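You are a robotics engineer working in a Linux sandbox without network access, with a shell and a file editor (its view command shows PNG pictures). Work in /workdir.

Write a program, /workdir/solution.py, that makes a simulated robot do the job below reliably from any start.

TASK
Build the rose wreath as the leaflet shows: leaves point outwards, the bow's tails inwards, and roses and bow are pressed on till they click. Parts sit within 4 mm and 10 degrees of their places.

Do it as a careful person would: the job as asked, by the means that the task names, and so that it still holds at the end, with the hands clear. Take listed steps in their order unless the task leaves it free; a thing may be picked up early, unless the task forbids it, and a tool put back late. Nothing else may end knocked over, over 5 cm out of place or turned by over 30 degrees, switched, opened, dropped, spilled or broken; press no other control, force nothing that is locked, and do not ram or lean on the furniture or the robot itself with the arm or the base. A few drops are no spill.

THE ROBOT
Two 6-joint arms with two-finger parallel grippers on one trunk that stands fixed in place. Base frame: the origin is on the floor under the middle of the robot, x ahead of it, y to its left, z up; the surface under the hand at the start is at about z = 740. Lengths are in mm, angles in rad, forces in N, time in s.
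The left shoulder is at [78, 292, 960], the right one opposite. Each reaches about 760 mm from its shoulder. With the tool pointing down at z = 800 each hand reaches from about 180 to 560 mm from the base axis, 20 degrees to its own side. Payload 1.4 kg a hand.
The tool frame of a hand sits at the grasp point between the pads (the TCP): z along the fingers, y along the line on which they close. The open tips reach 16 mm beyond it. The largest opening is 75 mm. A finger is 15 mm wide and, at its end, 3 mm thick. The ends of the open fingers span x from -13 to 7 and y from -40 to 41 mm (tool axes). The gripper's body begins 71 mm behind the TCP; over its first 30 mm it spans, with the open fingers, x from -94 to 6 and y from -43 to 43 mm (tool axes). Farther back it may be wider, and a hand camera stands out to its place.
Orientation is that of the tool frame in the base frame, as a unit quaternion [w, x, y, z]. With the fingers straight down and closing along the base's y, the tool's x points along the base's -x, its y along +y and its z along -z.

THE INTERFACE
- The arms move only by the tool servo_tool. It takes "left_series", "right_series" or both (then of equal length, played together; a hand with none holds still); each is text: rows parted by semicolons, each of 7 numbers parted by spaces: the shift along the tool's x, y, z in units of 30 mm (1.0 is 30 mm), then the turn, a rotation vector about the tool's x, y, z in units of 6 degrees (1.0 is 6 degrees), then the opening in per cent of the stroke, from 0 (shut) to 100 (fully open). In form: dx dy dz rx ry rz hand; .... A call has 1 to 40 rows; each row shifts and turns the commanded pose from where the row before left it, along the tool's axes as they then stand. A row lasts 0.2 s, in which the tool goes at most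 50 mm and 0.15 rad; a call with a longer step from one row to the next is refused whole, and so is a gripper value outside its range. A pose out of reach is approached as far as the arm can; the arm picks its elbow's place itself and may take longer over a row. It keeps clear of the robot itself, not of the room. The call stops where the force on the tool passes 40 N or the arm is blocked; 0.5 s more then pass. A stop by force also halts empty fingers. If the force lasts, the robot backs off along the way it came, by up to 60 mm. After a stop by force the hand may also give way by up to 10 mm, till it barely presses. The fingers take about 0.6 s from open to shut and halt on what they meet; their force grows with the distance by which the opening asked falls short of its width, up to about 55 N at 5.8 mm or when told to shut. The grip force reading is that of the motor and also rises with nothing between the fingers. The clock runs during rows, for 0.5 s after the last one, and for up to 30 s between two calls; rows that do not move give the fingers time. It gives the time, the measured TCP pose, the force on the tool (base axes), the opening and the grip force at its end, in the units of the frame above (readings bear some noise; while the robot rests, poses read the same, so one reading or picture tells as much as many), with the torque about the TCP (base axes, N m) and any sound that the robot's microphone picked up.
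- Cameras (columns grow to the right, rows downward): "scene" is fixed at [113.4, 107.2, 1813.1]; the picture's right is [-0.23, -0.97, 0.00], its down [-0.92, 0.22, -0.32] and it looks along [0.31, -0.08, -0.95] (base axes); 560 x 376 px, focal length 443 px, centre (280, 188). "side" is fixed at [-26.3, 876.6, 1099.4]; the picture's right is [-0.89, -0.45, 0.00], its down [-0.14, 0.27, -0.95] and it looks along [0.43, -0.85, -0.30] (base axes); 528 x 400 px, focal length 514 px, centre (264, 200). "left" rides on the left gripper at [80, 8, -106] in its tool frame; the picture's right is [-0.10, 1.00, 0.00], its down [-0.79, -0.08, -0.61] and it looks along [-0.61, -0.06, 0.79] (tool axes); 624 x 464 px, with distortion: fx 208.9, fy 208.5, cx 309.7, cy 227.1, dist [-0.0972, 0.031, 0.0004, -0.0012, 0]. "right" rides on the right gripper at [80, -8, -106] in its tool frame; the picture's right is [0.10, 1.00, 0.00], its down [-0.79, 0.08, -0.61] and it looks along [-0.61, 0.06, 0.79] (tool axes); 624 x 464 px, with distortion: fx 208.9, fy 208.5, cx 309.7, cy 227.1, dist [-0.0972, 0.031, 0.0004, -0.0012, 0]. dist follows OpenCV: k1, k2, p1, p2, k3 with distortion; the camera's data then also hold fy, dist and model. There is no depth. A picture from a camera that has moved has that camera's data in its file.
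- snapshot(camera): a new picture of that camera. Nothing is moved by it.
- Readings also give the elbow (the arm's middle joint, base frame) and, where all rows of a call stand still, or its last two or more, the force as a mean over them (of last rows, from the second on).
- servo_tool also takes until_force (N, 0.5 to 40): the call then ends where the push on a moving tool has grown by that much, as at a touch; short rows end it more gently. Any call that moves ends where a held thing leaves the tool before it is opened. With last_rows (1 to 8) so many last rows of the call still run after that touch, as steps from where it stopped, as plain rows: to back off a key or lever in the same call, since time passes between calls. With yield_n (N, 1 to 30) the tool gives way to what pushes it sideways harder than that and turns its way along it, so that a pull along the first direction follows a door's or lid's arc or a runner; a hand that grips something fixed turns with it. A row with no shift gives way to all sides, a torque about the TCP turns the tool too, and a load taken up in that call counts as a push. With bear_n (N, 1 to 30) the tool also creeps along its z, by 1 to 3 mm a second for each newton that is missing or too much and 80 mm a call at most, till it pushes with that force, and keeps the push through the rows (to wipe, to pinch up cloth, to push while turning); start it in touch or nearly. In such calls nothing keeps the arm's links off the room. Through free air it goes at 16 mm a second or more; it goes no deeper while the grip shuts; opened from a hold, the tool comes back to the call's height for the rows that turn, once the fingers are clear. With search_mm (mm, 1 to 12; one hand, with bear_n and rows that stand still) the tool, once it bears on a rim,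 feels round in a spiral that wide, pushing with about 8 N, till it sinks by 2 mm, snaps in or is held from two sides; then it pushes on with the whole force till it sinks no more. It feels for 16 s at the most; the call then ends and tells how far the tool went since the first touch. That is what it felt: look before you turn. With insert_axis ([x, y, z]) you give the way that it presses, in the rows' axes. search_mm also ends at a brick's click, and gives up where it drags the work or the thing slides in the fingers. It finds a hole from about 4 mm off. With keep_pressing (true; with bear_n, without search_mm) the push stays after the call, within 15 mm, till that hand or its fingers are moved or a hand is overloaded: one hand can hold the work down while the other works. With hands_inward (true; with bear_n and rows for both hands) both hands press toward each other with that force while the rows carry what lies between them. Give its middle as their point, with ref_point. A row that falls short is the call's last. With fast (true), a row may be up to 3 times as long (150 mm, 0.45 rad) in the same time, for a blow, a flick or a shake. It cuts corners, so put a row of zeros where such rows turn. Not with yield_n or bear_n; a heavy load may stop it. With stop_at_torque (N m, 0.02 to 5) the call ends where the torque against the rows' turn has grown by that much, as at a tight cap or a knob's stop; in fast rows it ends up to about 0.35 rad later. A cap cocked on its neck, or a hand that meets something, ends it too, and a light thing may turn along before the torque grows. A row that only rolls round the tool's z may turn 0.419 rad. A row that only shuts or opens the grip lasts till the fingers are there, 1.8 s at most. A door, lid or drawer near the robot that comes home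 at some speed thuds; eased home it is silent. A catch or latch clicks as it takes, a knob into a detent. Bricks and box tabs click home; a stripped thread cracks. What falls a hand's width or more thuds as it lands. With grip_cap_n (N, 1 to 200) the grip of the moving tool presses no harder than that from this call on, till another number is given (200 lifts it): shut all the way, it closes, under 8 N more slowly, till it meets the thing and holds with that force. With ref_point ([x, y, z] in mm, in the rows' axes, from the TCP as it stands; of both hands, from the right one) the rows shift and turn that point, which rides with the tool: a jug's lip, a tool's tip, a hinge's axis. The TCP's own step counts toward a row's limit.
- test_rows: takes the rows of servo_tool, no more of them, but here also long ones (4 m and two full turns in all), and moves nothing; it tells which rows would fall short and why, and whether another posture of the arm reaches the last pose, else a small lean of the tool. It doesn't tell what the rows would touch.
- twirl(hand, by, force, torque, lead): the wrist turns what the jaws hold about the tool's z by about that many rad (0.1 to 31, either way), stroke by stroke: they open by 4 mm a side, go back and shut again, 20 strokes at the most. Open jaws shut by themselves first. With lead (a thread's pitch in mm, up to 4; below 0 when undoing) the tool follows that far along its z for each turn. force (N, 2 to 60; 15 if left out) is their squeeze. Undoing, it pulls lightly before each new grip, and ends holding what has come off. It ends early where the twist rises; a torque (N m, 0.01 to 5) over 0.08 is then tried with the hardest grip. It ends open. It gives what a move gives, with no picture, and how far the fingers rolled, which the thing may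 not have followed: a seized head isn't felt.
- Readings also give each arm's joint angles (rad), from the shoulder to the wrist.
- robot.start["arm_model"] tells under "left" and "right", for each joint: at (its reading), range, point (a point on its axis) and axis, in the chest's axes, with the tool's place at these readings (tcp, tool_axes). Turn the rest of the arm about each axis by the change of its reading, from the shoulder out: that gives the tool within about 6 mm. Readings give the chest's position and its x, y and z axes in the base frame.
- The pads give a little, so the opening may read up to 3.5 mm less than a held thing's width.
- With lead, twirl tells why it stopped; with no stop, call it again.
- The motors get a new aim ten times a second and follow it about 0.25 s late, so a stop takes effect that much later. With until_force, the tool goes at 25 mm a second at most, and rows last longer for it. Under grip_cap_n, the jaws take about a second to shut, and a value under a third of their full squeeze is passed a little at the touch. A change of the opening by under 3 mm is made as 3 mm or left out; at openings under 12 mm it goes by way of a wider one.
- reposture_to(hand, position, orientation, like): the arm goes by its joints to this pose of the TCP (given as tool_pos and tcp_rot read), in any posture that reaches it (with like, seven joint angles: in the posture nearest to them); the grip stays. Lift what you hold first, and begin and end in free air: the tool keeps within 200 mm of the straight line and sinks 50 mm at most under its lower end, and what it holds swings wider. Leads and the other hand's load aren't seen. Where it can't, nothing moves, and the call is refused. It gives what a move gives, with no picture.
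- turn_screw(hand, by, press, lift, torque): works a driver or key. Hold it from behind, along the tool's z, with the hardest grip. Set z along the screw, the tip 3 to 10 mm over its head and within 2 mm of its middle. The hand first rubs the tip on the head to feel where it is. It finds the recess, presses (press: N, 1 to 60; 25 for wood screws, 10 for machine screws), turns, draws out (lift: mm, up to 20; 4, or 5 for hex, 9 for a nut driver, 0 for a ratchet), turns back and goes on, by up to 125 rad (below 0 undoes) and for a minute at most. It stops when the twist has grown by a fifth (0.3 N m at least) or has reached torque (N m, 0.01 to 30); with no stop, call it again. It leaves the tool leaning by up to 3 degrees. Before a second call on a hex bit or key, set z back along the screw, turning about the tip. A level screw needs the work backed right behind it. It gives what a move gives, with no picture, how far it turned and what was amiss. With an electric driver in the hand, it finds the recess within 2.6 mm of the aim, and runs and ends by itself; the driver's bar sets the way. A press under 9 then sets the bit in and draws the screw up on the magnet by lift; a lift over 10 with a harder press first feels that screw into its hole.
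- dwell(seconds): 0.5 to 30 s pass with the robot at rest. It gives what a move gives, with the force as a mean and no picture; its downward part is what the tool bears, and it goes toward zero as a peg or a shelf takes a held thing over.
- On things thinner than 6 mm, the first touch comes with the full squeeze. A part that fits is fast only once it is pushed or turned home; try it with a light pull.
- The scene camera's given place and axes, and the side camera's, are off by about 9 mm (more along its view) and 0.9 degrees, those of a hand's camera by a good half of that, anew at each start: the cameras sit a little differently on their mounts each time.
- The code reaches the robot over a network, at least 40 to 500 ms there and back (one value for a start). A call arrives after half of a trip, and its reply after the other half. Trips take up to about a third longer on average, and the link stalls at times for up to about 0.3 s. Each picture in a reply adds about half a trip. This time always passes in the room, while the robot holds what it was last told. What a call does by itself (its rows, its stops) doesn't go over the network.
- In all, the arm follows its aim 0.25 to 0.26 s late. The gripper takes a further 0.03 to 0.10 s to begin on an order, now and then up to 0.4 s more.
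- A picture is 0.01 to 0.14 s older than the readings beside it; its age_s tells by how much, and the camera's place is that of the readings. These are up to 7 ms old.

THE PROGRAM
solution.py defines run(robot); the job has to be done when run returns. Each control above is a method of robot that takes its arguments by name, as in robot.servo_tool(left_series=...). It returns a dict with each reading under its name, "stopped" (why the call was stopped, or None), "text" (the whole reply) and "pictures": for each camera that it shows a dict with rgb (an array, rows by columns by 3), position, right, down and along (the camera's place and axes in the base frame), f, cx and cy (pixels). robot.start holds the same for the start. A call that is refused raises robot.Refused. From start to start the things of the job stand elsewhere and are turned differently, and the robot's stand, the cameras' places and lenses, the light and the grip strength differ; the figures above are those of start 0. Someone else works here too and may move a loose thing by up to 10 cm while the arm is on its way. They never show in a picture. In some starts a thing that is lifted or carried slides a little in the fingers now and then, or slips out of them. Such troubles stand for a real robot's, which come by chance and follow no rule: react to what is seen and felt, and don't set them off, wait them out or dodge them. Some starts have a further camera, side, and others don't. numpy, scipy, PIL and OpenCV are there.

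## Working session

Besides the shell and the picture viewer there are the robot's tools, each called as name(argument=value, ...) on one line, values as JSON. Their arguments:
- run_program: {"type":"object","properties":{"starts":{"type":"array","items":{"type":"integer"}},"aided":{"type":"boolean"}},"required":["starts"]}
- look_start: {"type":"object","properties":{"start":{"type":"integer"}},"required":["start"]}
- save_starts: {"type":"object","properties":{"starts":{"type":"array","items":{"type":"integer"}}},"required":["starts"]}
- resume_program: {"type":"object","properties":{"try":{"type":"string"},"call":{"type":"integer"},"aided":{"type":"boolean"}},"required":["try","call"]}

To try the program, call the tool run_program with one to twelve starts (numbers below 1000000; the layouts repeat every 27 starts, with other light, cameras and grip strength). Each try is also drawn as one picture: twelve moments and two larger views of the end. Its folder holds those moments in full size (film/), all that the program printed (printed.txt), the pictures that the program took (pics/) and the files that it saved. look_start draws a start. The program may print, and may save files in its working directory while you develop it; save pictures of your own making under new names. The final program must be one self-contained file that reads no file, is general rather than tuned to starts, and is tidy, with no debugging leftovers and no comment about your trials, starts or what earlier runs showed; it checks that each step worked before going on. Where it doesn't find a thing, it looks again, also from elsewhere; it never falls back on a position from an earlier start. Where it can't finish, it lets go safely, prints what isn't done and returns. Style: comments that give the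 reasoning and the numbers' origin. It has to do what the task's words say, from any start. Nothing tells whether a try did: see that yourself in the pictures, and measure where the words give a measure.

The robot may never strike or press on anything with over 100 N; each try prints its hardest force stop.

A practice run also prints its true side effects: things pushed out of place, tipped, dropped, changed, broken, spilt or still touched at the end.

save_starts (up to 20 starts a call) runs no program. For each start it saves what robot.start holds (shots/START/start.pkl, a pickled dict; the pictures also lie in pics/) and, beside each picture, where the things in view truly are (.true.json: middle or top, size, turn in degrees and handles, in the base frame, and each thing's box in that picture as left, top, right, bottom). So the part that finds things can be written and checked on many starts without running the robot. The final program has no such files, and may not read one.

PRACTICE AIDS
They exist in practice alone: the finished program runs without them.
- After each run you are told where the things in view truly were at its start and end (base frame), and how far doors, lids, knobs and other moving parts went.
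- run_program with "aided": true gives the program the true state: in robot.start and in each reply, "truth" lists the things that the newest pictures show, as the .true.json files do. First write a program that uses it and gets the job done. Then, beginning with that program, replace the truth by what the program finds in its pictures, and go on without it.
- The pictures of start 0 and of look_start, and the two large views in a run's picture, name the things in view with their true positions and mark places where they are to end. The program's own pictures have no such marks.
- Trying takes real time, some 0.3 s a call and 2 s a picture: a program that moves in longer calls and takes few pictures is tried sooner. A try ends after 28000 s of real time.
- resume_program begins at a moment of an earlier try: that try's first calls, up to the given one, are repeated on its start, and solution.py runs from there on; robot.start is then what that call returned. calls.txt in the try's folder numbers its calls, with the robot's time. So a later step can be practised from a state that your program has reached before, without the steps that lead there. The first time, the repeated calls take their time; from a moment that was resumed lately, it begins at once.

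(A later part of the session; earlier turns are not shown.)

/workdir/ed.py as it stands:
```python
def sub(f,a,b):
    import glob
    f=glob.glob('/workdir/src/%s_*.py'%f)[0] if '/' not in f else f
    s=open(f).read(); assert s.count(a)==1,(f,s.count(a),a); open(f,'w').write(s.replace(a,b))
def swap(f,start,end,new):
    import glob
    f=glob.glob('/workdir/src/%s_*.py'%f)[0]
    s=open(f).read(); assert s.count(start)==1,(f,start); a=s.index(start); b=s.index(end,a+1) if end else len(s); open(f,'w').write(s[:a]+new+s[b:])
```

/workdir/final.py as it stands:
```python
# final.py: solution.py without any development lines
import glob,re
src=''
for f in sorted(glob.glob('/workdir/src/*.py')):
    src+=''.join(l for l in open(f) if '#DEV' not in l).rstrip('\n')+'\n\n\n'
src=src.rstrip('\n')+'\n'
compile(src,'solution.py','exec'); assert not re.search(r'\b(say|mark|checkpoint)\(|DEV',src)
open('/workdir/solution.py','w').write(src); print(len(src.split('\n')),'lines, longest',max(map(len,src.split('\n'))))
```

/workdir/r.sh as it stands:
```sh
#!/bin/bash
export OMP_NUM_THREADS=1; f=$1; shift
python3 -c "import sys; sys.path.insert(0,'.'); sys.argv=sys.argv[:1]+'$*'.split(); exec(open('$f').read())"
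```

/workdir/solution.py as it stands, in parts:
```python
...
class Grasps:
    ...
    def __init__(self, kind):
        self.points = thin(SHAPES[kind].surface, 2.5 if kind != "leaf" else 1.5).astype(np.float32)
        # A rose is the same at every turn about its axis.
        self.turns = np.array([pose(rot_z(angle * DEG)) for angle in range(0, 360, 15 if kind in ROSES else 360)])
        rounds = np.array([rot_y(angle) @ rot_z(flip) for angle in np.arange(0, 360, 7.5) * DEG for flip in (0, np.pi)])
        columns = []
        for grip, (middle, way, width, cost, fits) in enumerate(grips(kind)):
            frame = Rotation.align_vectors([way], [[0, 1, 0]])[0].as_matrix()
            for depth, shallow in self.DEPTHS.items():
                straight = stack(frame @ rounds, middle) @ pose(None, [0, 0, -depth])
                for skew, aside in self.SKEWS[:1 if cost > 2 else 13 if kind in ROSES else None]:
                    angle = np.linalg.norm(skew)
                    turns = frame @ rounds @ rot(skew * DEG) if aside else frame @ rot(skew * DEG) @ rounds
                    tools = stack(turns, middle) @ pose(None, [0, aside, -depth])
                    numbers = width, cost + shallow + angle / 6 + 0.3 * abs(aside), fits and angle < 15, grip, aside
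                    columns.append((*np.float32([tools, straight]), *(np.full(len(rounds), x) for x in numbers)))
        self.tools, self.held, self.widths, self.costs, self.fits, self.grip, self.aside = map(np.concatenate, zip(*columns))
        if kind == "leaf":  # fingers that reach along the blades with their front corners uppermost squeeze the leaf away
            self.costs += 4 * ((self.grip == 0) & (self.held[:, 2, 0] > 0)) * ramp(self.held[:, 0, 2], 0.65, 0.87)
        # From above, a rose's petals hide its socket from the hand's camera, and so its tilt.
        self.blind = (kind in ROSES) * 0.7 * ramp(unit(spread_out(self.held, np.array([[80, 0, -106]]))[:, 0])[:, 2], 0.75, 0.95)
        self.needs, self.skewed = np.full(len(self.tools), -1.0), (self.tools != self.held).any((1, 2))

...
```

run_program(starts=[2121,2148,2052,2053,2054,2055,2060,2061,2073,2076,2077,2078], aided=true)

```text
start 2121: the program ran to its end; ended at 2302 s after 1161 calls; force stops 0; side effects: none; picture: runs/069_start2121/film.png
truly, at the start (base frame, mm): looped wreath arc middle [500.0, 90.0, 751.0], turned 66.0 degrees; plain wreath arc middle [313.0, 167.0, 751.0], turned -75.0 degrees; plain wreath arc middle [384.0, 347.0, 765.0], turned -95.0 degrees; plain wreath arc middle [317.0, 354.0, 765.0], turned -95.0 degrees; leaf sprig middle [576.0, -295.0, 742.0], turned -89.0 degrees; leaf sprig middle [427.0, -160.0, 759.0], turned 0.0 degrees; leaf sprig middle [396.0, 53.0, 742.0], turned 7.0 degrees; leaf sprig middle [209.0, -138.0, 742.0], turned -178.0 degrees; leaf sprig middle [563.0, -35.0, 742.0], turned 49.0 degrees; wreath rose middle [414.0, -78.0, 770.0], turned -69.0 degrees; wreath rose middle [360.0, -343.0, 756.0], turned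 -178.0 degrees; wreath rose middle [383.0, -217.0, 770.0], turned 82.0 degrees; wreath rose middle [257.0, -310.0, 756.0], turned 13.0 degrees; wreath rose middle [282.0, 44.0, 756.0], turned 90.0 degrees; wreath rose middle [298.0, -225.0, 770.0], turned 171.0 degrees; satin bow middle [468.0, 213.0, 762.0], turned 82.0 degrees
truly, at the end (base frame, mm): looped wreath arc middle [272.0, 127.0, 751.0], turned 62.0 degrees; plain wreath arc middle [382.0, 147.0, 751.0], turned -27.0 degrees; plain wreath arc middle [410.0, 53.0, 751.0], turned -118.0 degrees; plain wreath arc middle [314.0, 25.0, 751.0], turned 153.0 degrees; leaf sprig middle [445.0, 36.0, 759.0], turned -28.0 degrees; leaf sprig middle [286.0, 176.0, 759.0], turned 124.0 degrees; leaf sprig middle [297.0, -11.0, 759.0], turned -117.0 degrees; leaf sprig middle [238.0, 86.0, 759.0], turned 180.0 degrees; leaf sprig middle [398.0, 183.0, 759.0], turned 63.0 degrees; wreath rose middle [410.0, 137.0, 770.0], turned -122.0 degrees; wreath rose middle [286.0, 35.0, 770.0], turned 74.0 degrees; wreath rose middle [399.0, 25.0, 770.0], turned -143.0 degrees; wreath rose middle [341.0, 7.0, 770.0], turned 157.0 degrees; wreath rose middle [355.0, 165.0, 770.0], turned 177.0 degrees; wreath rose middle [429.0, 80.0, 770.0], turned 160.0 degrees; satin bow middle [293.0, 114.0, 769.0], turned 61.0 degrees
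Setback: the bow was not gripped well
The wreath is built.
GOOD 2.1 mm 1 deg

start 2148: the program ran to its end; ended at 2088 s after 1153 calls; force stops 0; side effects: none; picture: runs/069_start2148/film.png
truly, at the start (base frame, mm): looped wreath arc middle [500.0, 90.0, 751.0], turned 66.0 degrees; plain wreath arc middle [313.0, 167.0, 751.0], turned -75.0 degrees; plain wreath arc middle [384.0, 347.0, 765.0], turned -95.0 degrees; plain wreath arc middle [317.0, 354.0, 765.0], turned -95.0 degrees; leaf sprig middle [576.0, -296.0, 742.0], turned -89.0 degrees; leaf sprig middle [427.0, -160.0, 759.0], turned 0.0 degrees; leaf sprig middle [396.0, 53.0, 742.0], turned 7.0 degrees; leaf sprig middle [209.0, -139.0, 742.0], turned -178.0 degrees; leaf sprig middle [562.0, -35.0, 742.0], turned 49.0 degrees; wreath rose middle [414.0, -78.0, 770.0], turned -69.0 degrees; wreath rose middle [360.0, -343.0, 756.0], turned -178.0 degrees; wreath rose middle [383.0, -217.0, 770.0], turned 82.0 degrees; wreath rose middle [257.0, -310.0, 756.0], turned 13.0 degrees; wreath rose middle [282.0, 44.0, 756.0], turned 90.0 degrees; wreath rose middle [298.0, -225.0, 770.0], turned 171.0 degrees; satin bow middle [468.0, 212.0, 762.0], turned 82.0 degrees
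truly, at the end (base frame, mm): looped wreath arc middle [277.0, 125.0, 751.0], turned 60.0 degrees; plain wreath arc middle [386.0, 141.0, 751.0], turned -30.0 degrees; plain wreath arc middle [410.0, 46.0, 751.0], turned -120.0 degrees; plain wreath arc middle [315.0, 22.0, 751.0], turned 150.0 degrees; leaf sprig middle [445.0, 27.0, 759.0], turned -30.0 degrees; leaf sprig middle [293.0, 174.0, 759.0], turned 122.0 degrees; leaf sprig middle [405.0, 176.0, 759.0], turned 60.0 degrees; leaf sprig middle [242.0, 85.0, 759.0], turned 178.0 degrees; leaf sprig middle [296.0, -13.0, 759.0], turned -120.0 degrees; wreath rose middle [414.0, 130.0, 770.0], turned -104.0 degrees; wreath rose middle [287.0, 33.0, 770.0], turned 68.0 degrees; wreath rose middle [398.0, 18.0, 770.0], turned -155.0 degrees; wreath rose middle [341.0, 2.0, 770.0], turned -43.0 degrees; wreath rose middle [360.0, 161.0, 770.0], turned -104.0 degrees; wreath rose middle [429.0, 72.0, 770.0], turned -30.0 degrees; satin bow middle [298.0, 112.0, 769.0], turned 61.0 degrees
Setback: stopped in row 1 (left hand): the held thing left the tool; the commanded pose is now the measured one
The wreath is built.
GOOD 1.9 mm 1 deg

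start 2052: the program ran to its end; ended at 1971 s after 1036 calls; force stops 0; side effects: none; picture: runs/069_start2052/film.png
truly, at the start (base frame, mm): looped wreath arc middle [584.0, 93.0, 751.0], turned -84.0 degrees; plain wreath arc middle [593.0, 306.0, 757.0], turned -77.0 degrees; plain wreath arc middle [460.0, 399.0, 765.0], turned -90.0 degrees; plain wreath arc middle [370.0, 463.0, 765.0], turned -108.0 degrees; leaf sprig middle [457.0, 239.0, 742.0], turned 67.0 degrees; leaf sprig middle [477.0, -160.0, 759.0], turned 0.0 degrees; leaf sprig middle [280.0, -104.0, 749.0], turned 7.0 degrees; leaf sprig middle [616.0, -58.0, 742.0], turned 74.0 degrees; leaf sprig middle [603.0, -300.0, 742.0], turned -58.0 degrees; wreath rose middle [343.0, 71.0, 756.0], turned -41.0 degrees; wreath rose middle [365.0, -329.0, 756.0], turned 51.0 degrees; wreath rose middle [402.0, -160.0, 770.0], turned -90.0 degrees; wreath rose middle [354.0, -253.0, 770.0], turned -13.0 degrees; wreath rose middle [266.0, -32.0, 756.0], turned 49.0 degrees; wreath rose middle [267.0, -286.0, 756.0], turned 55.0 degrees; satin bow middle [298.0, 231.0, 754.0], turned -148.0 degrees
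truly, at the end (base frame, mm): looped wreath arc middle [474.0, 87.0, 751.0], turned -89.0 degrees; plain wreath arc middle [318.0, 88.0, 751.0], turned 91.0 degrees; plain wreath arc middle [388.0, 156.0, 751.0], turned 0.0 degrees; plain wreath arc middle [388.0, 17.0, 751.0], turned -180.0 degrees; leaf sprig middle [279.0, 87.0, 759.0], turned -179.0 degrees; leaf sprig middle [486.0, 37.0, 759.0], turned -27.0 degrees; leaf sprig middle [387.0, 196.0, 759.0], turned 90.0 degrees; leaf sprig middle [389.0, -23.0, 759.0], turned -90.0 degrees; leaf sprig middle [483.0, 140.0, 759.0], turned 29.0 degrees; wreath rose middle [418.0, 160.0, 770.0], turned -124.0 degrees; wreath rose middle [314.0, 118.0, 770.0], turned -128.0 degrees; wreath rose middle [358.0, 12.0, 770.0], turned -51.0 degrees; wreath rose middle [420.0, 13.0, 770.0], turned -72.0 degrees; wreath rose middle [356.0, 160.0, 770.0], turned -15.0 degrees; wreath rose middle [314.0, 55.0, 770.0], turned -80.0 degrees; satin bow middle [450.0, 87.0, 769.0], turned -89.0 degrees
Setback: the plain arc has slipped out
The wreath is built.
GOOD 1.6 mm 1 deg

start 2053: the program ran to its end; ended at 2108 s after 1147 calls; force stops 0; side effects: none; picture: runs/069_start2053/film.png
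truly, at the start (base frame, mm): looped wreath arc middle [612.0, 96.0, 751.0], turned 34.0 degrees; plain wreath arc middle [596.0, 347.0, 764.0], turned -78.0 degrees; plain wreath arc middle [488.0, 389.0, 765.0], turned -86.0 degrees; plain wreath arc middle [420.0, 384.0, 765.0], turned -86.0 degrees; leaf sprig middle [438.0, 44.0, 742.0], turned 73.0 degrees; leaf sprig middle [527.0, -210.0, 759.0], turned 0.0 degrees; leaf sprig middle [436.0, -366.0, 742.0], turned 153.0 degrees; leaf sprig middle [317.0, -127.0, 742.0], turned -65.0 degrees; leaf sprig middle [671.0, -52.0, 742.0], turned -145.0 degrees; wreath rose middle [367.0, -300.0, 770.0], turned -150.0 degrees; wreath rose middle [363.0, -38.0, 756.0], turned -156.0 degrees; wreath rose middle [453.0, -273.0, 770.0], turned 119.0 degrees; wreath rose middle [559.0, -45.0, 756.0], turned -35.0 degrees; wreath rose middle [404.0, 127.0, 756.0], turned -53.0 degrees; wreath rose middle [585.0, -111.0, 770.0], turned -91.0 degrees; satin bow middle [304.0, 393.0, 756.0], turned 152.0 degrees
truly, at the end (base frame, mm): looped wreath arc middle [464.0, 72.0, 751.0], turned -77.0 degrees; plain wreath arc middle [366.0, 122.0, 751.0], turned 14.0 degrees; plain wreath arc middle [394.0, -14.0, 751.0], turned -167.0 degrees; plain wreath arc middle [312.0, 39.0, 751.0], turned 103.0 degrees; leaf sprig middle [462.0, 126.0, 759.0], turned 41.0 degrees; leaf sprig middle [485.0, 26.0, 759.0], turned -15.0 degrees; leaf sprig middle [405.0, -53.0, 759.0], turned -77.0 degrees; leaf sprig middle [355.0, 160.0, 759.0], turned 104.0 degrees; leaf sprig middle [274.0, 28.0, 759.0], turned -167.0 degrees; wreath rose middle [366.0, -25.0, 770.0], turned 53.0 degrees; wreath rose middle [394.0, 133.0, 770.0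], turned 133.0 degrees; wreath rose middle [301.0, 67.0, 770.0], turned 82.0 degrees; wreath rose middle [333.0, 118.0, 770.0], turned -1.0 degrees; wreath rose middle [427.0, -11.0, 770.0], turned 120.0 degrees; wreath rose middle [315.0, 6.0, 770.0], turned -174.0 degrees; satin bow middle [440.0, 68.0, 769.0], turned -77.0 degrees
Setback: the leaf was not gripped well
The wreath is built.
GOOD 1.3 mm 1 deg

start 2054: the program ran to its end; ended at 2362 s after 1196 calls; force stops 1, the hardest at 40 N; side effects: none; picture: runs/069_start2054/film.png
truly, at the start (base frame, mm): looped wreath arc middle [635.0, 62.0, 751.0], turned -83.0 degrees; plain wreath arc middle [619.0, 278.0, 761.0], turned 165.0 degrees; plain wreath arc middle [511.0, 369.0, 765.0], turned -107.0 degrees; plain wreath arc middle [447.0, 389.0, 765.0], turned -107.0 degrees; leaf sprig middle [531.0, -85.0, 750.0], turned -19.0 degrees; leaf sprig middle [527.0, -210.0, 759.0], turned 0.0 degrees; leaf sprig middle [627.0, -289.0, 749.0], turned 173.0 degrees; leaf sprig middle [419.0, 24.0, 742.0], turned 21.0 degrees; leaf sprig middle [370.0, -422.0, 742.0], turned -47.0 degrees; wreath rose middle [345.0, 38.0, 756.0], turned 169.0 degrees; wreath rose middle [487.0, -389.0, 756.0], turned -154.0 degrees; wreath rose middle [417.0, -232.0, 770.0], turned 45.0 degrees; wreath rose middle [438.0, -57.0, 756.0], turned 116.0 degrees; wreath rose middle [594.0, -141.0, 770.0], turned -160.0 degrees; wreath rose middle [587.0, -360.0, 756.0], turned 18.0 degrees; satin bow middle [325.0, 399.0, 756.0], turned -9.0 degrees
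truly, at the end (base frame, mm): looped wreath arc middle [474.0, 32.0, 751.0], turned -92.0 degrees; plain wreath arc middle [319.0, 40.0, 751.0], turned 88.0 degrees; plain wreath arc middle [393.0, 106.0, 751.0], turned -2.0 degrees; plain wreath arc middle [384.0, -33.0, 751.0], turned 178.0 degrees; leaf sprig middle [280.0, 40.0, 759.0], turned 178.0 degrees; leaf sprig middle [393.0, 146.0, 759.0], turned 88.0 degrees; leaf sprig middle [384.0, -73.0, 759.0], turned -92.0 degrees; leaf sprig middle [487.0, 84.0, 759.0], turned 26.0 degrees; leaf sprig middle [482.0, -18.0, 759.0], turned -30.0 degrees; wreath rose middle [423.0, 109.0, 770.0], turned 59.0 degrees; wreath rose middle [354.0, -36.0, 770.0], turned -85.0 degrees; wreath rose middle [317.0, 70.0, 770.0], turned -53.0 degrees; wreath rose middle [360.0, 111.0, 770.0], turned 66.0 degrees; wreath rose middle [314.0, 8.0, 770.0], turned -31.0 degrees; wreath rose middle [417.0, -38.0, 770.0], turned 92.0 degrees; satin bow middle [450.0, 34.0, 769.0], turned -92.0 degrees
Setback: the plain arc has slipped out
Setback: the leaf is not where it was
Setback: the bow was not gripped well
The wreath is built.
GOOD 1.9 mm 0 deg

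start 2055: the program ran to its end; ended at 1812 s after 956 calls; force stops 0; side effects: none; picture: runs/069_start2055/film.png
truly, at the start (base frame, mm): looped wreath arc middle [519.0, -14.0, 751.0], turned 80.0 degrees; plain wreath arc middle [544.0, 260.0, 765.0], turned 98.0 degrees; plain wreath arc middle [468.0, 235.0, 765.0], turned 98.0 degrees; plain wreath arc middle [391.0, 266.0, 765.0], turned -85.0 degrees; leaf sprig middle [394.0, 64.0, 742.0], turned -86.0 degrees; leaf sprig middle [477.0, -310.0, 759.0], turned 0.0 degrees; leaf sprig middle [595.0, -174.0, 742.0], turned 138.0 degrees; leaf sprig middle [293.0, -460.0, 742.0], turned -127.0 degrees; leaf sprig middle [417.0, -509.0, 742.0], turned -60.0 degrees; wreath rose middle [616.0, -365.0, 756.0], turned 26.0 degrees; wreath rose middle [253.0, -302.0, 756.0], turned 29.0 degrees; wreath rose middle [385.0, -330.0, 770.0], turned -108.0 degrees; wreath rose middle [361.0, -43.0, 756.0], turned -113.0 degrees; wreath rose middle [266.0, -222.0, 756.0], turned -135.0 degrees; wreath rose middle [260.0, -75.0, 756.0], turned 125.0 degrees; satin bow middle [309.0, 89.0, 754.0], turned -3.0 degrees
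truly, at the end (base frame, mm): looped wreath arc middle [411.0, 25.0, 751.0], turned -63.0 degrees; plain wreath arc middle [303.0, 50.0, 751.0], turned 27.0 degrees; plain wreath arc middle [272.0, -43.0, 751.0], turned 117.0 degrees; plain wreath arc middle [364.0, -75.0, 751.0], turned -153.0 degrees; leaf sprig middle [237.0, -62.0, 759.0], turned -153.0 degrees; leaf sprig middle [443.0, -15.0, 759.0], turned -1.0 degrees; leaf sprig middle [396.0, 77.0, 759.0], turned 55.0 degrees; leaf sprig middle [384.0, -110.0, 759.0], turned -63.0 degrees; leaf sprig middle [284.0, 85.0, 759.0], turned 117.0 degrees; wreath rose middle [340.0, -92.0, 770.0], turned 39.0 degrees; wreath rose middle [254.0, -18.0, 770.0], turned -165.0 degrees; wreath rose middle [328.0, 68.0, 770.0], turned 144.0 degrees; wreath rose middle [273.0, 39.0, 770.0], turned 9.0 degrees; wreath rose middle [283.0, -74.0, 770.0], turned -179.0 degrees; wreath rose middle [395.0, -64.0, 770.0], turned -164.0 degrees; satin bow middle [388.0, 15.0, 769.0], turned -63.0 degrees
The wreath is built.
GOOD 1.8 mm 0 deg

start 2060: the program ran to its end; ended at 3006 s after 1279 calls; force stops 0; side effects: none; picture: runs/069_start2060/film.png
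truly, at the start (base frame, mm): looped wreath arc middle [470.0, -4.0, 751.0], turned 177.0 degrees; plain wreath arc middle [541.0, 208.0, 760.0], turned 134.0 degrees; plain wreath arc middle [414.0, 211.0, 765.0], turned -86.0 degrees; plain wreath arc middle [326.0, 222.0, 765.0], turned 93.0 degrees; leaf sprig middle [262.0, 2.0, 742.0], turned -77.0 degrees; leaf sprig middle [445.0, -307.0, 759.0], turned -2.0 degrees; leaf sprig middle [227.0, -278.0, 742.0], turned 87.0 degrees; leaf sprig middle [468.0, -549.0, 742.0], turned -49.0 degrees; leaf sprig middle [281.0, -480.0, 742.0], turned -71.0 degrees; wreath rose middle [277.0, -164.0, 756.0], turned -37.0 degrees; wreath rose middle [398.0, -114.0, 756.0], turned 100.0 degrees; wreath rose middle [374.0, -271.0, 770.0], turned -29.0 degrees; wreath rose middle [319.0, -93.0, 756.0], turned -11.0 degrees; wreath rose middle [545.0, -209.0, 760.0], turned -92.0 degrees; wreath rose middle [597.0, -396.0, 756.0], turned 62.0 degrees; satin bow middle [228.0, 188.0, 755.0], turned -20.0 degrees
truly, at the end (base frame, mm): looped wreath arc middle [301.0, 21.0, 751.0], turned 61.0 degrees; plain wreath arc middle [341.0, -82.0, 751.0], turned 150.0 degrees; plain wreath arc middle [437.0, -57.0, 751.0], turned -119.0 degrees; plain wreath arc middle [412.0, 39.0, 751.0], turned -29.0 degrees; leaf sprig middle [322.0, -117.0, 759.0], turned -120.0 degrees; leaf sprig middle [267.0, -20.0, 759.0], turned 179.0 degrees; leaf sprig middle [472.0, -76.0, 759.0], turned -29.0 degrees; leaf sprig middle [429.0, 74.0, 759.0], turned 61.0 degrees; leaf sprig middle [317.0, 70.0, 759.0], turned 123.0 degrees; wreath rose middle [440.0, 28.0, 770.0], turned -30.0 degrees; wreath rose middle [313.0, -71.0, 770.0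], turned 125.0 degrees; wreath rose middle [426.0, -85.0, 770.0], turned -97.0 degrees; wreath rose middle [385.0, 58.0, 770.0], turned 140.0 degrees; wreath rose middle [367.0, -102.0, 770.0], turned -65.0 degrees; wreath rose middle [457.0, -31.0, 770.0], turned -114.0 degrees; satin bow middle [322.0, 8.0, 769.0], turned 61.0 degrees
Setback: the plain arc has slipped out
Setback: stopped in row 3 (right hand): the held thing left the tool; the commanded pose is now the measured one
Setback: the leaf may have been moved
The wreath is built.
GOOD 1.1 mm 1 deg

start 2061: the program ran to its end; ended at 2150 s after 1235 calls; force stops 0; side effects: none; picture: runs/069_start2061/film.png
truly, at the start (base frame, mm): looped wreath arc middle [559.0, 37.0, 751.0], turned -41.0 degrees; plain wreath arc middle [528.0, 267.0, 765.0], turned -121.0 degrees; plain wreath arc middle [432.0, 273.0, 765.0], turned -99.0 degrees; plain wreath arc middle [365.0, 284.0, 765.0], turned -99.0 degrees; leaf sprig middle [452.0, -95.0, 742.0], turned 67.0 degrees; leaf sprig middle [483.0, -304.0, 759.0], turned -3.0 degrees; leaf sprig middle [627.0, -163.0, 742.0], turned 15.0 degrees; leaf sprig middle [288.0, -131.0, 742.0], turned -77.0 degrees; leaf sprig middle [568.0, -355.0, 749.0], turned -158.0 degrees; wreath rose middle [551.0, -463.0, 756.0], turned -61.0 degrees; wreath rose middle [325.0, -406.0, 770.0], turned -118.0 degrees; wreath rose middle [408.0, -300.0, 770.0], turned -93.0 degrees; wreath rose middle [374.0, -196.0, 770.0], turned 150.0 degrees; wreath rose middle [502.0, -225.0, 770.0], turned 6.0 degrees; wreath rose middle [374.0, -83.0, 756.0], turned -124.0 degrees; satin bow middle [273.0, 302.0, 768.0], turned -161.0 degrees
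truly, at the end (base frame, mm): looped wreath arc middle [427.0, 51.0, 751.0], turned -87.0 degrees; plain wreath arc middle [344.0, -22.0, 751.0], turned -177.0 degrees; plain wreath arc middle [338.0, 117.0, 751.0], turned 3.0 degrees; plain wreath arc middle [272.0, 45.0, 751.0], turned 93.0 degrees; leaf sprig middle [434.0, 104.0, 759.0], turned 31.0 degrees; leaf sprig middle [440.0, 2.0, 759.0], turned -25.0 degrees; leaf sprig middle [232.0, 41.0, 759.0], turned -177.0 degrees; leaf sprig middle [335.0, 156.0, 759.0], turned 93.0 degrees; leaf sprig middle [347.0, -61.0, 759.0], turned -87.0 degrees; wreath rose middle [314.0, -28.0, 770.0], turned -24.0 degrees; wreath rose middle [266.0, 74.0, 770.0], turned 46.0 degrees; wreath rose middle [368.0, 123.0, 770.0], turned -88.0 degrees; wreath rose middle [376.0, -24.0, 770.0], turned 86.0 degrees; wreath rose middle [306.0, 119.0, 770.0], turned 124.0 degrees; wreath rose middle [269.0, 12.0, 770.0], turned 160.0 degrees; satin bow middle [402.0, 51.0, 769.0], turned -87.0 degrees
Setback: the white rose does not click on
The wreath is built.
GOOD 1.5 mm 0 deg

start 2073: the program ran to its end; ended at 3209 s after 1625 calls; force stops 1, the hardest at 40 N; side effects: none; picture: runs/069_start2073/film.png
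truly, at the start (base frame, mm): looped wreath arc middle [588.0, 219.0, 751.0], turned 136.0 degrees; plain wreath arc middle [633.0, 443.0, 760.0], turned 46.0 degrees; plain wreath arc middle [495.0, 485.0, 765.0], turned -81.0 degrees; plain wreath arc middle [428.0, 474.0, 765.0], turned -81.0 degrees; leaf sprig middle [386.0, 68.0, 742.0], turned -34.0 degrees; leaf sprig middle [527.0, -110.0, 759.0], turned 0.0 degrees; leaf sprig middle [549.0, -245.0, 750.0], turned 30.0 degrees; leaf sprig middle [570.0, 80.0, 742.0], turned -131.0 degrees; leaf sprig middle [499.0, -307.0, 742.0], turned 136.0 degrees; wreath rose middle [621.0, -290.0, 756.0], turned 99.0 degrees; wreath rose middle [359.0, -293.0, 756.0], turned -26.0 degrees; wreath rose middle [452.0, -110.0, 770.0], turned -90.0 degrees; wreath rose middle [462.0, 88.0, 756.0], turned -89.0 degrees; wreath rose middle [655.0, 71.0, 756.0], turned -115.0 degrees; wreath rose middle [302.0, -138.0, 756.0], turned 125.0 degrees; satin bow middle [398.0, 323.0, 754.0], turned 56.0 degrees
truly, at the end (base frame, mm): looped wreath arc middle [481.0, 137.0, 751.0], turned -84.0 degrees; plain wreath arc middle [390.0, 199.0, 751.0], turned 5.0 degrees; plain wreath arc middle [400.0, 60.0, 751.0], turned -175.0 degrees; plain wreath arc middle [325.0, 125.0, 751.0], turned 95.0 degrees; leaf sprig middle [405.0, 21.0, 759.0], turned -85.0 degrees; leaf sprig middle [496.0, 88.0, 759.0], turned -22.0 degrees; leaf sprig middle [486.0, 190.0, 759.0], turned 34.0 degrees; leaf sprig middle [385.0, 238.0, 759.0], turned 95.0 degrees; leaf sprig middle [286.0, 120.0, 759.0], turned -175.0 degrees; wreath rose middle [371.0, 53.0, 770.0], turned -68.0 degrees; wreath rose middle [318.0, 154.0, 770.0],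 turned 132.0 degrees; wreath rose middle [419.0, 206.0, 770.0], turned -42.0 degrees; wreath rose middle [433.0, 59.0, 770.0], turned 64.0 degrees; wreath rose middle [357.0, 200.0, 770.0], turned -48.0 degrees; wreath rose middle [324.0, 92.0, 770.0], turned 142.0 degrees; satin bow middle [456.0, 136.0, 769.0], turned -84.0 degrees
Setback: the leaf may have been moved
Setback: the leaf was not gripped well
Setback: the leaf was not gripped well
The wreath is built.
GOOD 1.8 mm 1 deg

start 2076: the program ran to its end; ended at 1891 s after 1037 calls; force stops 0; side effects: none; picture: runs/069_start2076/film.png
truly, at the start (base frame, mm): looped wreath arc middle [556.0, 111.0, 751.0], turned -110.0 degrees; plain wreath arc middle [365.0, 225.0, 751.0], turned 22.0 degrees; plain wreath arc middle [489.0, 467.0, 765.0], turned -83.0 degrees; plain wreath arc middle [421.0, 460.0, 765.0], turned -83.0 degrees; leaf sprig middle [307.0, 136.0, 742.0], turned 10.0 degrees; leaf sprig middle [477.0, -110.0, 759.0], turned 0.0 degrees; leaf sprig middle [355.0, -320.0, 742.0], turned 168.0 degrees; leaf sprig middle [403.0, -245.0, 750.0], turned 39.0 degrees; leaf sprig middle [532.0, -153.0, 759.0], turned 0.0 degrees; wreath rose middle [449.0, 76.0, 756.0], turned 29.0 degrees; wreath rose middle [609.0, -205.0, 756.0], turned 44.0 degrees; wreath rose middle [402.0, -110.0, 770.0], turned -90.0 degrees; wreath rose middle [282.0, -97.0, 758.0], turned 154.0 degrees; wreath rose middle [504.0, 240.0, 756.0], turned 38.0 degrees; wreath rose middle [484.0, -296.0, 756.0], turned 47.0 degrees; satin bow middle [317.0, 509.0, 767.0], turned 52.0 degrees
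truly, at the end (base frame, mm): looped wreath arc middle [312.0, 201.0, 751.0], turned 24.0 degrees; plain wreath arc middle [375.0, 58.0, 751.0], turned -156.0 degrees; plain wreath arc middle [283.0, 95.0, 751.0], turned 115.0 degrees; plain wreath arc middle [412.0, 149.0, 751.0], turned -66.0 degrees; leaf sprig middle [447.0, 167.0, 759.0], turned 24.0 degrees; leaf sprig middle [248.0, 77.0, 759.0], turned -155.0 degrees; leaf sprig middle [393.0, 22.0, 759.0], turned -66.0 degrees; leaf sprig middle [353.0, 231.0, 759.0], turned 86.0 degrees; leaf sprig middle [260.0, 189.0, 759.0], turned 142.0 degrees; wreath rose middle [428.0, 124.0, 770.0], turned -112.0 degrees; wreath rose middle [350.0, 42.0, 770.0], turned 164.0 degrees; wreath rose middle [267.0, 120.0, 770.0], turned 69.0 degrees; wreath rose middle [293.0, 63.0, 770.0], turned -93.0 degrees; wreath rose middle [402.0, 180.0, 770.0], turned 95.0 degrees; wreath rose middle [407.0, 67.0, 770.0], turned 106.0 degrees; satin bow middle [321.0, 178.0, 769.0], turned 24.0 degrees
The wreath is built.
GOOD 2.0 mm 1 deg

start 2077: the program ran to its end; ended at 1911 s after 1008 calls; force stops 0; side effects: none; picture: runs/069_start2077/film.png
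truly, at the start (base frame, mm): looped wreath arc middle [595.0, 166.0, 751.0], turned -94.0 degrees; plain wreath arc middle [614.0, 370.0, 765.0], turned 82.0 degrees; plain wreath arc middle [517.0, 417.0, 765.0], turned -97.0 degrees; plain wreath arc middle [449.0, 426.0, 765.0], turned -97.0 degrees; leaf sprig middle [475.0, 191.0, 742.0], turned -155.0 degrees; leaf sprig middle [547.0, -128.0, 759.0], turned 3.0 degrees; leaf sprig middle [582.0, -234.0, 749.0], turned 139.0 degrees; leaf sprig middle [389.0, 83.0, 742.0], turned 169.0 degrees; leaf sprig middle [478.0, 51.0, 742.0], turned 118.0 degrees; wreath rose middle [316.0, -84.0, 756.0], turned 105.0 degrees; wreath rose middle [547.0, -33.0, 770.0], turned 77.0 degrees; wreath rose middle [472.0, -132.0, 770.0], turned -87.0 degrees; wreath rose middle [311.0, -173.0, 756.0], turned 172.0 degrees; wreath rose middle [618.0, 15.0, 756.0], turned -54.0 degrees; wreath rose middle [376.0, -323.0, 756.0], turned 47.0 degrees; satin bow middle [465.0, 293.0, 760.0], turned -96.0 degrees
truly, at the end (base frame, mm): looped wreath arc middle [344.0, 173.0, 751.0], turned 32.0 degrees; plain wreath arc middle [449.0, 135.0, 751.0], turned -58.0 degrees; plain wreath arc middle [330.0, 62.0, 751.0], turned 123.0 degrees; plain wreath arc middle [426.0, 39.0, 751.0], turned -148.0 degrees; leaf sprig middle [297.0, 40.0, 759.0], turned -147.0 degrees; leaf sprig middle [294.0, 153.0, 759.0], turned 150.0 degrees; leaf sprig middle [448.0, 6.0, 759.0], turned -58.0 degrees; leaf sprig middle [380.0, 208.0, 759.0], turned 94.0 degrees; leaf sprig middle [482.0, 158.0, 759.0], turned 32.0 degrees; wreath rose middle [469.0, 112.0, 770.0], turned 177.0 degrees; wreath rose middle [403.0, 20.0, 770.0], turned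 25.0 degrees; wreath rose middle [310.0, 85.0, 770.0], turned -105.0 degrees; wreath rose middle [456.0, 53.0, 770.0], turned -82.0 degrees; wreath rose middle [435.0, 165.0, 770.0], turned -50.0 degrees; wreath rose middle [344.0, 33.0, 770.0], turned -46.0 degrees; satin bow middle [356.0, 151.0, 769.0], turned 33.0 degrees
The wreath is built.
GOOD 1.6 mm 1 deg

start 2078: the program ran to its end; ended at 2114 s after 1025 calls; force stops 0; side effects: none; picture: runs/069_start2078/film.png
truly, at the start (base frame, mm): looped wreath arc middle [636.0, 88.0, 751.0], turned -125.0 degrees; plain wreath arc middle [642.0, 404.0, 762.0], turned 159.0 degrees; plain wreath arc middle [517.0, 391.0, 765.0], turned -101.0 degrees; plain wreath arc middle [450.0, 404.0, 765.0], turned -101.0 degrees; leaf sprig middle [559.0, -310.0, 742.0], turned -176.0 degrees; leaf sprig middle [527.0, -160.0, 759.0], turned 0.0 degrees; leaf sprig middle [303.0, -71.0, 741.0], turned -144.0 degrees; leaf sprig middle [485.0, 23.0, 742.0], turned -145.0 degrees; leaf sprig middle [466.0, -327.0, 742.0], turned -157.0 degrees; wreath rose middle [359.0, 23.0, 756.0], turned 19.0 degrees; wreath rose middle [314.0, -194.0, 756.0], turned 113.0 degrees; wreath rose middle [437.0, -108.0, 770.0], turned -74.0 degrees; wreath rose middle [642.0, -57.0, 756.0], turned 159.0 degrees; wreath rose middle [400.0, 119.0, 756.0], turned -75.0 degrees; wreath rose middle [394.0, -213.0, 770.0], turned 175.0 degrees; satin bow middle [317.0, 339.0, 761.0], turned -162.0 degrees
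truly, at the end (base frame, mm): looped wreath arc middle [467.0, 78.0, 751.0], turned -87.0 degrees; plain wreath arc middle [383.0, 5.0, 751.0], turned -177.0 degrees; plain wreath arc middle [379.0, 145.0, 751.0], turned 3.0 degrees; plain wreath arc middle [312.0, 72.0, 751.0], turned 93.0 degrees; leaf sprig middle [273.0, 69.0, 759.0], turned -177.0 degrees; leaf sprig middle [480.0, 29.0, 759.0], turned -25.0 degrees; leaf sprig middle [475.0, 131.0, 759.0], turned 31.0 degrees; leaf sprig middle [376.0, 184.0, 759.0], turned 93.0 degrees; leaf sprig middle [387.0, -34.0, 759.0], turned -87.0 degrees; wreath rose middle [354.0, -1.0, 770.0], turned 94.0 degrees; wreath rose middle [306.0, 102.0, 770.0], turned 160.0 degrees; wreath rose middle [409.0, 150.0, 770.0], turned -2.0 degrees; wreath rose middle [416.0, 3.0, 770.0], turned 134.0 degrees; wreath rose middle [347.0, 147.0, 770.0], turned -102.0 degrees; wreath rose middle [310.0, 40.0, 770.0], turned 15.0 degrees; satin bow middle [443.0, 78.0, 769.0], turned -87.0 degrees
Setback: stopped in row 5 (right hand): the held thing left the tool; the commanded pose is now the measured one
The wreath is built.
GOOD 1.5 mm 0 deg
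```

```bash
cd /workdir && export OMP_NUM_THREADS=1; diff -r src src_069 && echo "src = src_069"; for r in 2054 2073; do echo == $r; grep -n -B14 -A6 '!!.*\(force\|40\)' runs/069_start$r/log.txt | sed -E 's/  +/ /g' | cut -c1-170 | head -60; done; for d in runs/069*; do grep -B9 "SETBACK the .* was not gripped" $d/log.txt | grep -E "FETCH|plan|miss|width|held|SETB|drawn" | sed -E 's/  +/ /g' | cut -c1-120 | sed "s/^/${d#runs/069_start} /"; done
```

```text
src = src_069
== 2054
590-1068 measure [-0.3 -0.2 0.7 0.7 -2. -0.2] [164. 131.] [234. 238.] ring 0.76 [ 0. 0.1 -0. ] [-0.1 -0.1 0.1] [ 0.3 -0. 0. ] [ 0. -0.2 0.1]
591-1068 holds white 3 [ 0.1 -0.7 0.7] [ 2.2 -0.1 -0.5]
592-1073 measure [ 0.5 -0. 0.7 -0.4 -0.2 -0.8] [119. 232.] [405. 468.] ring 0.83 [ 0.4 -0.5 0.9] [ 0.2 -0.6 0.9] [-0.2 -0.6 0.9]
593-1073 holds plain 2 [-0. -0.5 -0.2] [ 0.5 0.2 -0.7]
594-1073 measure [-0.2 -1.4 0.7 -0.3 -1.2 0.9] [177. 126.] [248. 144.] ring 0.79 [ 0.1 -0.2 -0.2] [ 0.1 -0.3 -0.1] [ 0.1 -0.5 -0.3] [-0.2 -1.2 0.3]
595-1073 holds leaf 2 [ 0. -0.2 0.5] [0.3 1.1 0.2]
596-1073 measure [-0.1 0.7 0.6 1. -0.6 0. ] [197. 155.] [280. 305.] ring 0.81 [ 0. -0.1 -0. ] [ 0.3 0.1 -0.1] [0. 0.1 0.1] [0.2 0.4 0.1]
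597-1073 holds orange 2 [ 0.5 -0. 0.6] [-1.3 0.2 0.3]
598-1073 measure [-0.2 -0.5 0.5 -2.3 -2.5 -0.1] [178. 75.] [248. 222.] ring 0.82 [-0. 0.1 0. ] [-0.3 -0.1 0.1] [ 0.1 -0.2 -0.1] [-0.2 -0.6 -0.1]
599-1073 holds white 2 [ 0.1 -0.3 0.6] [ 3.1 1.4 -0.5]
600-1073 FETCH bow [320.5 405. 755.5] tilt 5
601-1077 plan 0.7 left grip 0 cost 0.5 lean 13 room 0.74 at [320.8 405.6 755.3]
602-1080 before [ 0.1 -0.2 0. ] [344.] [374.] 0.97
603-1084 miss [ 0.4 -0.3 0.9] [-0.4 0. -0.9]
604:1085 !! ['stopped in row 1 (left hand): the force on the tool passed its limit at 40 N (the readings are from after the stop); the commanded pose is now the measured 
605-1087 SETBACK the bow was not gripped well
606-1087 --- cpu 227 real 1729 mem 588
607-1087 FETCH bow [320.8 405.4 755.3] tilt 5
608-1091 plan 2.2 left grip 0 cost 0.5 lean 9 room 0.83 at [317.9 406.6 755.7]
609-1094 before [ 1. 0.5 -0.3] [342.] [373.] 0.98
610-1096 miss [ 1.1 -0.3 -0.3] [-1.1 0. 0.3]
== 2073
259- 536 leaf over [1.5 2.1] [ 0.6 2.4 -2.8]
260- 539 measure [-0. 0.1 -0.1 -0.1 -0.2 -0.2] [ 8. 129.] [ 50. 184.] ring 0.91 [ 1.1 0.8 -0.3] [ 0.7 1.1 -0.5] [ 1.6 1.4 -0.5] [ 1.1 1.6 -0.5]
261- 539 off anchor [-0. -0.1 -0.2 -0.4 -0.1 -0.2] 0.2 False
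262- 539 leaf [-0.2, -0.2, -2] [ 0.3 0.1 -7.2]
263- 542 measure [-0. 0. 0. 0.2 0.1 -0.1] [ 7. 124.] [ 51. 181.] ring 0.92 [-0.3 -0.3 -0.3] [-0.3 -0.4 -0.2] [-0.1 -0.4 -0.1] [-0.2 -0.4 -0.1]
264- 542 off anchor [-0. -0.1 -0.1 -0.2 0. -0.2] 0.2 False
265- 542 leaf [0, 0, -1] [ 0.5 0.3 -10. ]
266- 546 measure [ 0. -0.4 0. 1.3 0.9 -0.4] [ 75. 164.] [144. 209.] ring 0.92 [ 0. 0.1 -0.2] [ 0. 0.2 -0.2] [ 0. 0.1 -0.3] [-0. 0.1 -0.3]
267- 546 holds leaf 3 [ 0.6 -0. 0.3] [-0.8 1.4 -0.4]
268- 546 --- cpu 134 real 1063 mem 509
269- 546 FETCH leaf [574.7 56.2 741.1] tilt 32
270- 551 plan 4.4 left grip 0 cost 2.6 lean 16 room 0.10 at [573.7 55.4 741.5]
271- 554 before [-0.1 -0.6 0.8] [177.] [193.] 0.79
272- 560 miss [-0.1 -1. 0.7] [ 0.1 0. -0.7]
273: 561 !! ['stopped in row 1 (left hand): the force on the tool passed its limit at 40 N (the readings are from after the stop); the commanded pose is now the measured 
274- 564 SETBACK the leaf was not gripped well
275- 564 --- cpu 138 real 1088 mem 509
276- 564 FETCH leaf [573.6 54.8 742.3] tilt 33
277- 569 blocker None
278- 569 push 2.3 instead of 12.1 right [587.7 34.6 746.5] [-34.9 48.8 0. ] [ 0.2 0.7 -0.7]
279- 577 before [ 0.1 0.1 -0. ] [90.] [110.] 0.65
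2053  108 FETCH leaf [441.4 32.9 740.6] tilt 34
2053  113 plan 4.7 right grip 0 cost 0.2 lean 12 room 0.19 at [441.4 33.4 741.6]
2053  130 miss [-3.4 -1.1 -4.4] [3.5 0. 4.3]
2053  131 SETBACK the leaf was not gripped well
2054 1073 FETCH bow [320.5 405. 755.5] tilt 5
2054 1077 plan 0.7 left grip 0 cost 0.5 lean 13 room 0.74 at [320.8 405.6 755.3]
2054 1084 miss [ 0.4 -0.3 0.9] [-0.4 0. -0.9]
2054 1087 SETBACK the bow was not gripped well
2073  546 FETCH leaf [574.7 56.2 741.1] tilt 32
2073  551 plan 4.4 left grip 0 cost 2.6 lean 16 room 0.10 at [573.7 55.4 741.5]
2073  560 miss [-0.1 -1. 0.7] [ 0.1 0. -0.7]
2073  564 SETBACK the leaf was not gripped well
2073  880 FETCH leaf [587.3 158.6 749.4] tilt 62
2073  889 plan 10.4 left grip 4 cost 2.0 lean 33 room 0.29 at [616.8 154.1 748.8]
2073  897 miss [-0.8 -0.5 -0.2] [0.8 0. 0.2]
2073  898 width 0.0 3.0
2073  900 held 29 [ 4. -0.1 5.4 -1.6 -6.3 1. ] [6.] [140.]
2073  903 SETBACK the leaf was not gripped well
2121  64 missing []
2121  64 FETCH bow [468.8 216.2 761. ] tilt 41
2121  70 plan 4.7 left grip 0 cost 0.8 lean 18 room 0.49 at [468. 216.6 761.6]
2121  81 miss [ 0.8 -0. 0.8] [-0.8 0. -0.8]
2121  82 width 20.5 19.0
2121  84 held 29 [ 1.1 -2.8 2.2 16.4 -4. -7. ] [73.] [356.]
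2121  87 SETBACK the bow was not gripped well
```

```bash
cd /workdir && export OMP_NUM_THREADS=1 && cat > tmp/e.py <<'E'
from ed import *
sub('g','''        if kind == "leaf":  # fingers that reach along the blades with their front corners uppermost squeeze the leaf away
''','''        # Fingers that lean 40 to 60 degrees along the blades, front corners uppermost, meet them there and squeeze the leaf away.
        if kind == "leaf":
''')
E
./r.sh tmp/e.py && python3 final.py && python3 tmp/dead.py && rm -rf src_070 && cp -r src src_070 && cp solution.py tmp/final_070.py && diff tmp/final_065.py solution.py; grep -n -i -E "truth|#DEV|say\(|mark\(|open\(|pickle|layout|trial|start [0-9]" solution.py; python3 -c "import solution; print(solution.run)"
```

```text
2844 lines, longest 130
long lines 0 0 127
['__init__', '__init__', '__init__', '__init__', 'score', '__init__', '__init__']
1419c1419
< AWKWARD = 1.5  # the cost from which a grasp holds a part poorly
---
> AWKWARD, RISKY = 1.5, 2.15  # the costs from which a grasp holds a part poorly, and from which it may well miss it
1464a1465,1467
>         # Fingers that lean 40 to 60 degrees along the blades, front corners uppermost, meet them there and squeeze the leaf away.
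>         if kind == "leaf":
>             self.costs += 4 * ((self.grip == 0) & (self.held[:, 2, 0] > 0)) * ramp(self.held[:, 0, 2], 0.65, 0.87)
1542,1543c1545,1546
< def plain_grasp(arms, part, heights):
<     """The best grasp that holds a part well, as the tool's pose, its opening and its width; None if there is no room for one."""
---
> def best_grasp(arms, part, heights, limit):
>     """The best grasp below a cost, as the tool's pose, its opening and its width; None if there is no room for one."""
1545c1548
<     chosen = np.flatnonzero(grasps.costs < AWKWARD)
---
>     chosen = np.flatnonzero(grasps.costs < limit)
1675a1679,1683
>     def inland(self, places):
>         """Whether the part gets away from the table's edge by going to each place, or else stays 50 mm from it."""
>         edge = Heights(0 * self.heights.top, self.heights.table).room(np.vstack([self.part.middle, places]), 0)
>         return edge[1:] > min(edge[0] + 4, 50)
> 
1695,1697c1703
<         # Within 50 mm of the table's edge, it must move away from that.
<         edge = Heights(0 * heights.top, heights.table).room(np.vstack([part.middle, ends]), 0)
<         return np.where(edge[1:] > min(edge[0] + 4, 50), costs, np.inf)
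---
>         return np.where(self.inland(ends), costs, np.inf)
1732a1739
>         outlooks[~self.inland(part.middle + 8 * unit(moves))] = np.inf  # it may go straight on instead of swinging
2463,2464c2470,2471
<     def blocker(self, part):
<         """A loose part that keeps the hand from a plain grasp on another one, and can itself be taken well."""
---
>     def blocker(self, part, limit):
>         """A loose part that keeps the hand from a grasp below some cost on another one, and can itself be taken well."""
2466c2473
<         grasp = plain_grasp(bench.arms, part, bench.heights(part, *others))
---
>         grasp = best_grasp(bench.arms, part, bench.heights(part, *others), limit)
2469c2476
<             if hinders and each.setbacks < 3 and plain_grasp(bench.arms, each, bench.heights(each)):
---
>             if hinders and each.setbacks < 3 and best_grasp(bench.arms, each, bench.heights(each), AWKWARD):
2553c2560
<         # The tips brush the table with about 1 N, lest they pass over a blade; a board they would drag along.
---
>         # The tips brush the table with about 1 N, lest they pass over a blade; on a board or an edge they would catch.
2555c2562
<         if (self.bench.ground.under(track, 8) < TABLE + 1).all():
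---
>         if self.bench.ground.room(track, TABLE).min() > 8:
2664c2671
<         # A part easily slips from an awkward grasp.  So room is made for a plain one, or it is pushed to where there is room.
---
>         # A part easily slips from an awkward grasp.  So room is made for a better one, or it is pushed to where there is room.
2666c2673
<             self.obstacle = self.blocker(part)
---
>             self.obstacle = self.blocker(part, AWKWARD if planner.easiest < RISKY else RISKY)
2204:            trials = best[RANDOM.integers(len(best), size=1500)] + RANDOM.normal(size=(1500, 3)) * spread
2205:            R = Rotation.from_rotvec(np.outer(trials[:, 2], UP)).as_matrix()
2206:            moves = stack(R, middle - R @ middle + trials * [1, 1, 0])
2208:            best, spread = trials[np.argsort(0.2 * np.abs(trials[:, 2]) - scores)[:10]], spread / 2.5
<function run at 0x7fa708289a80>
```

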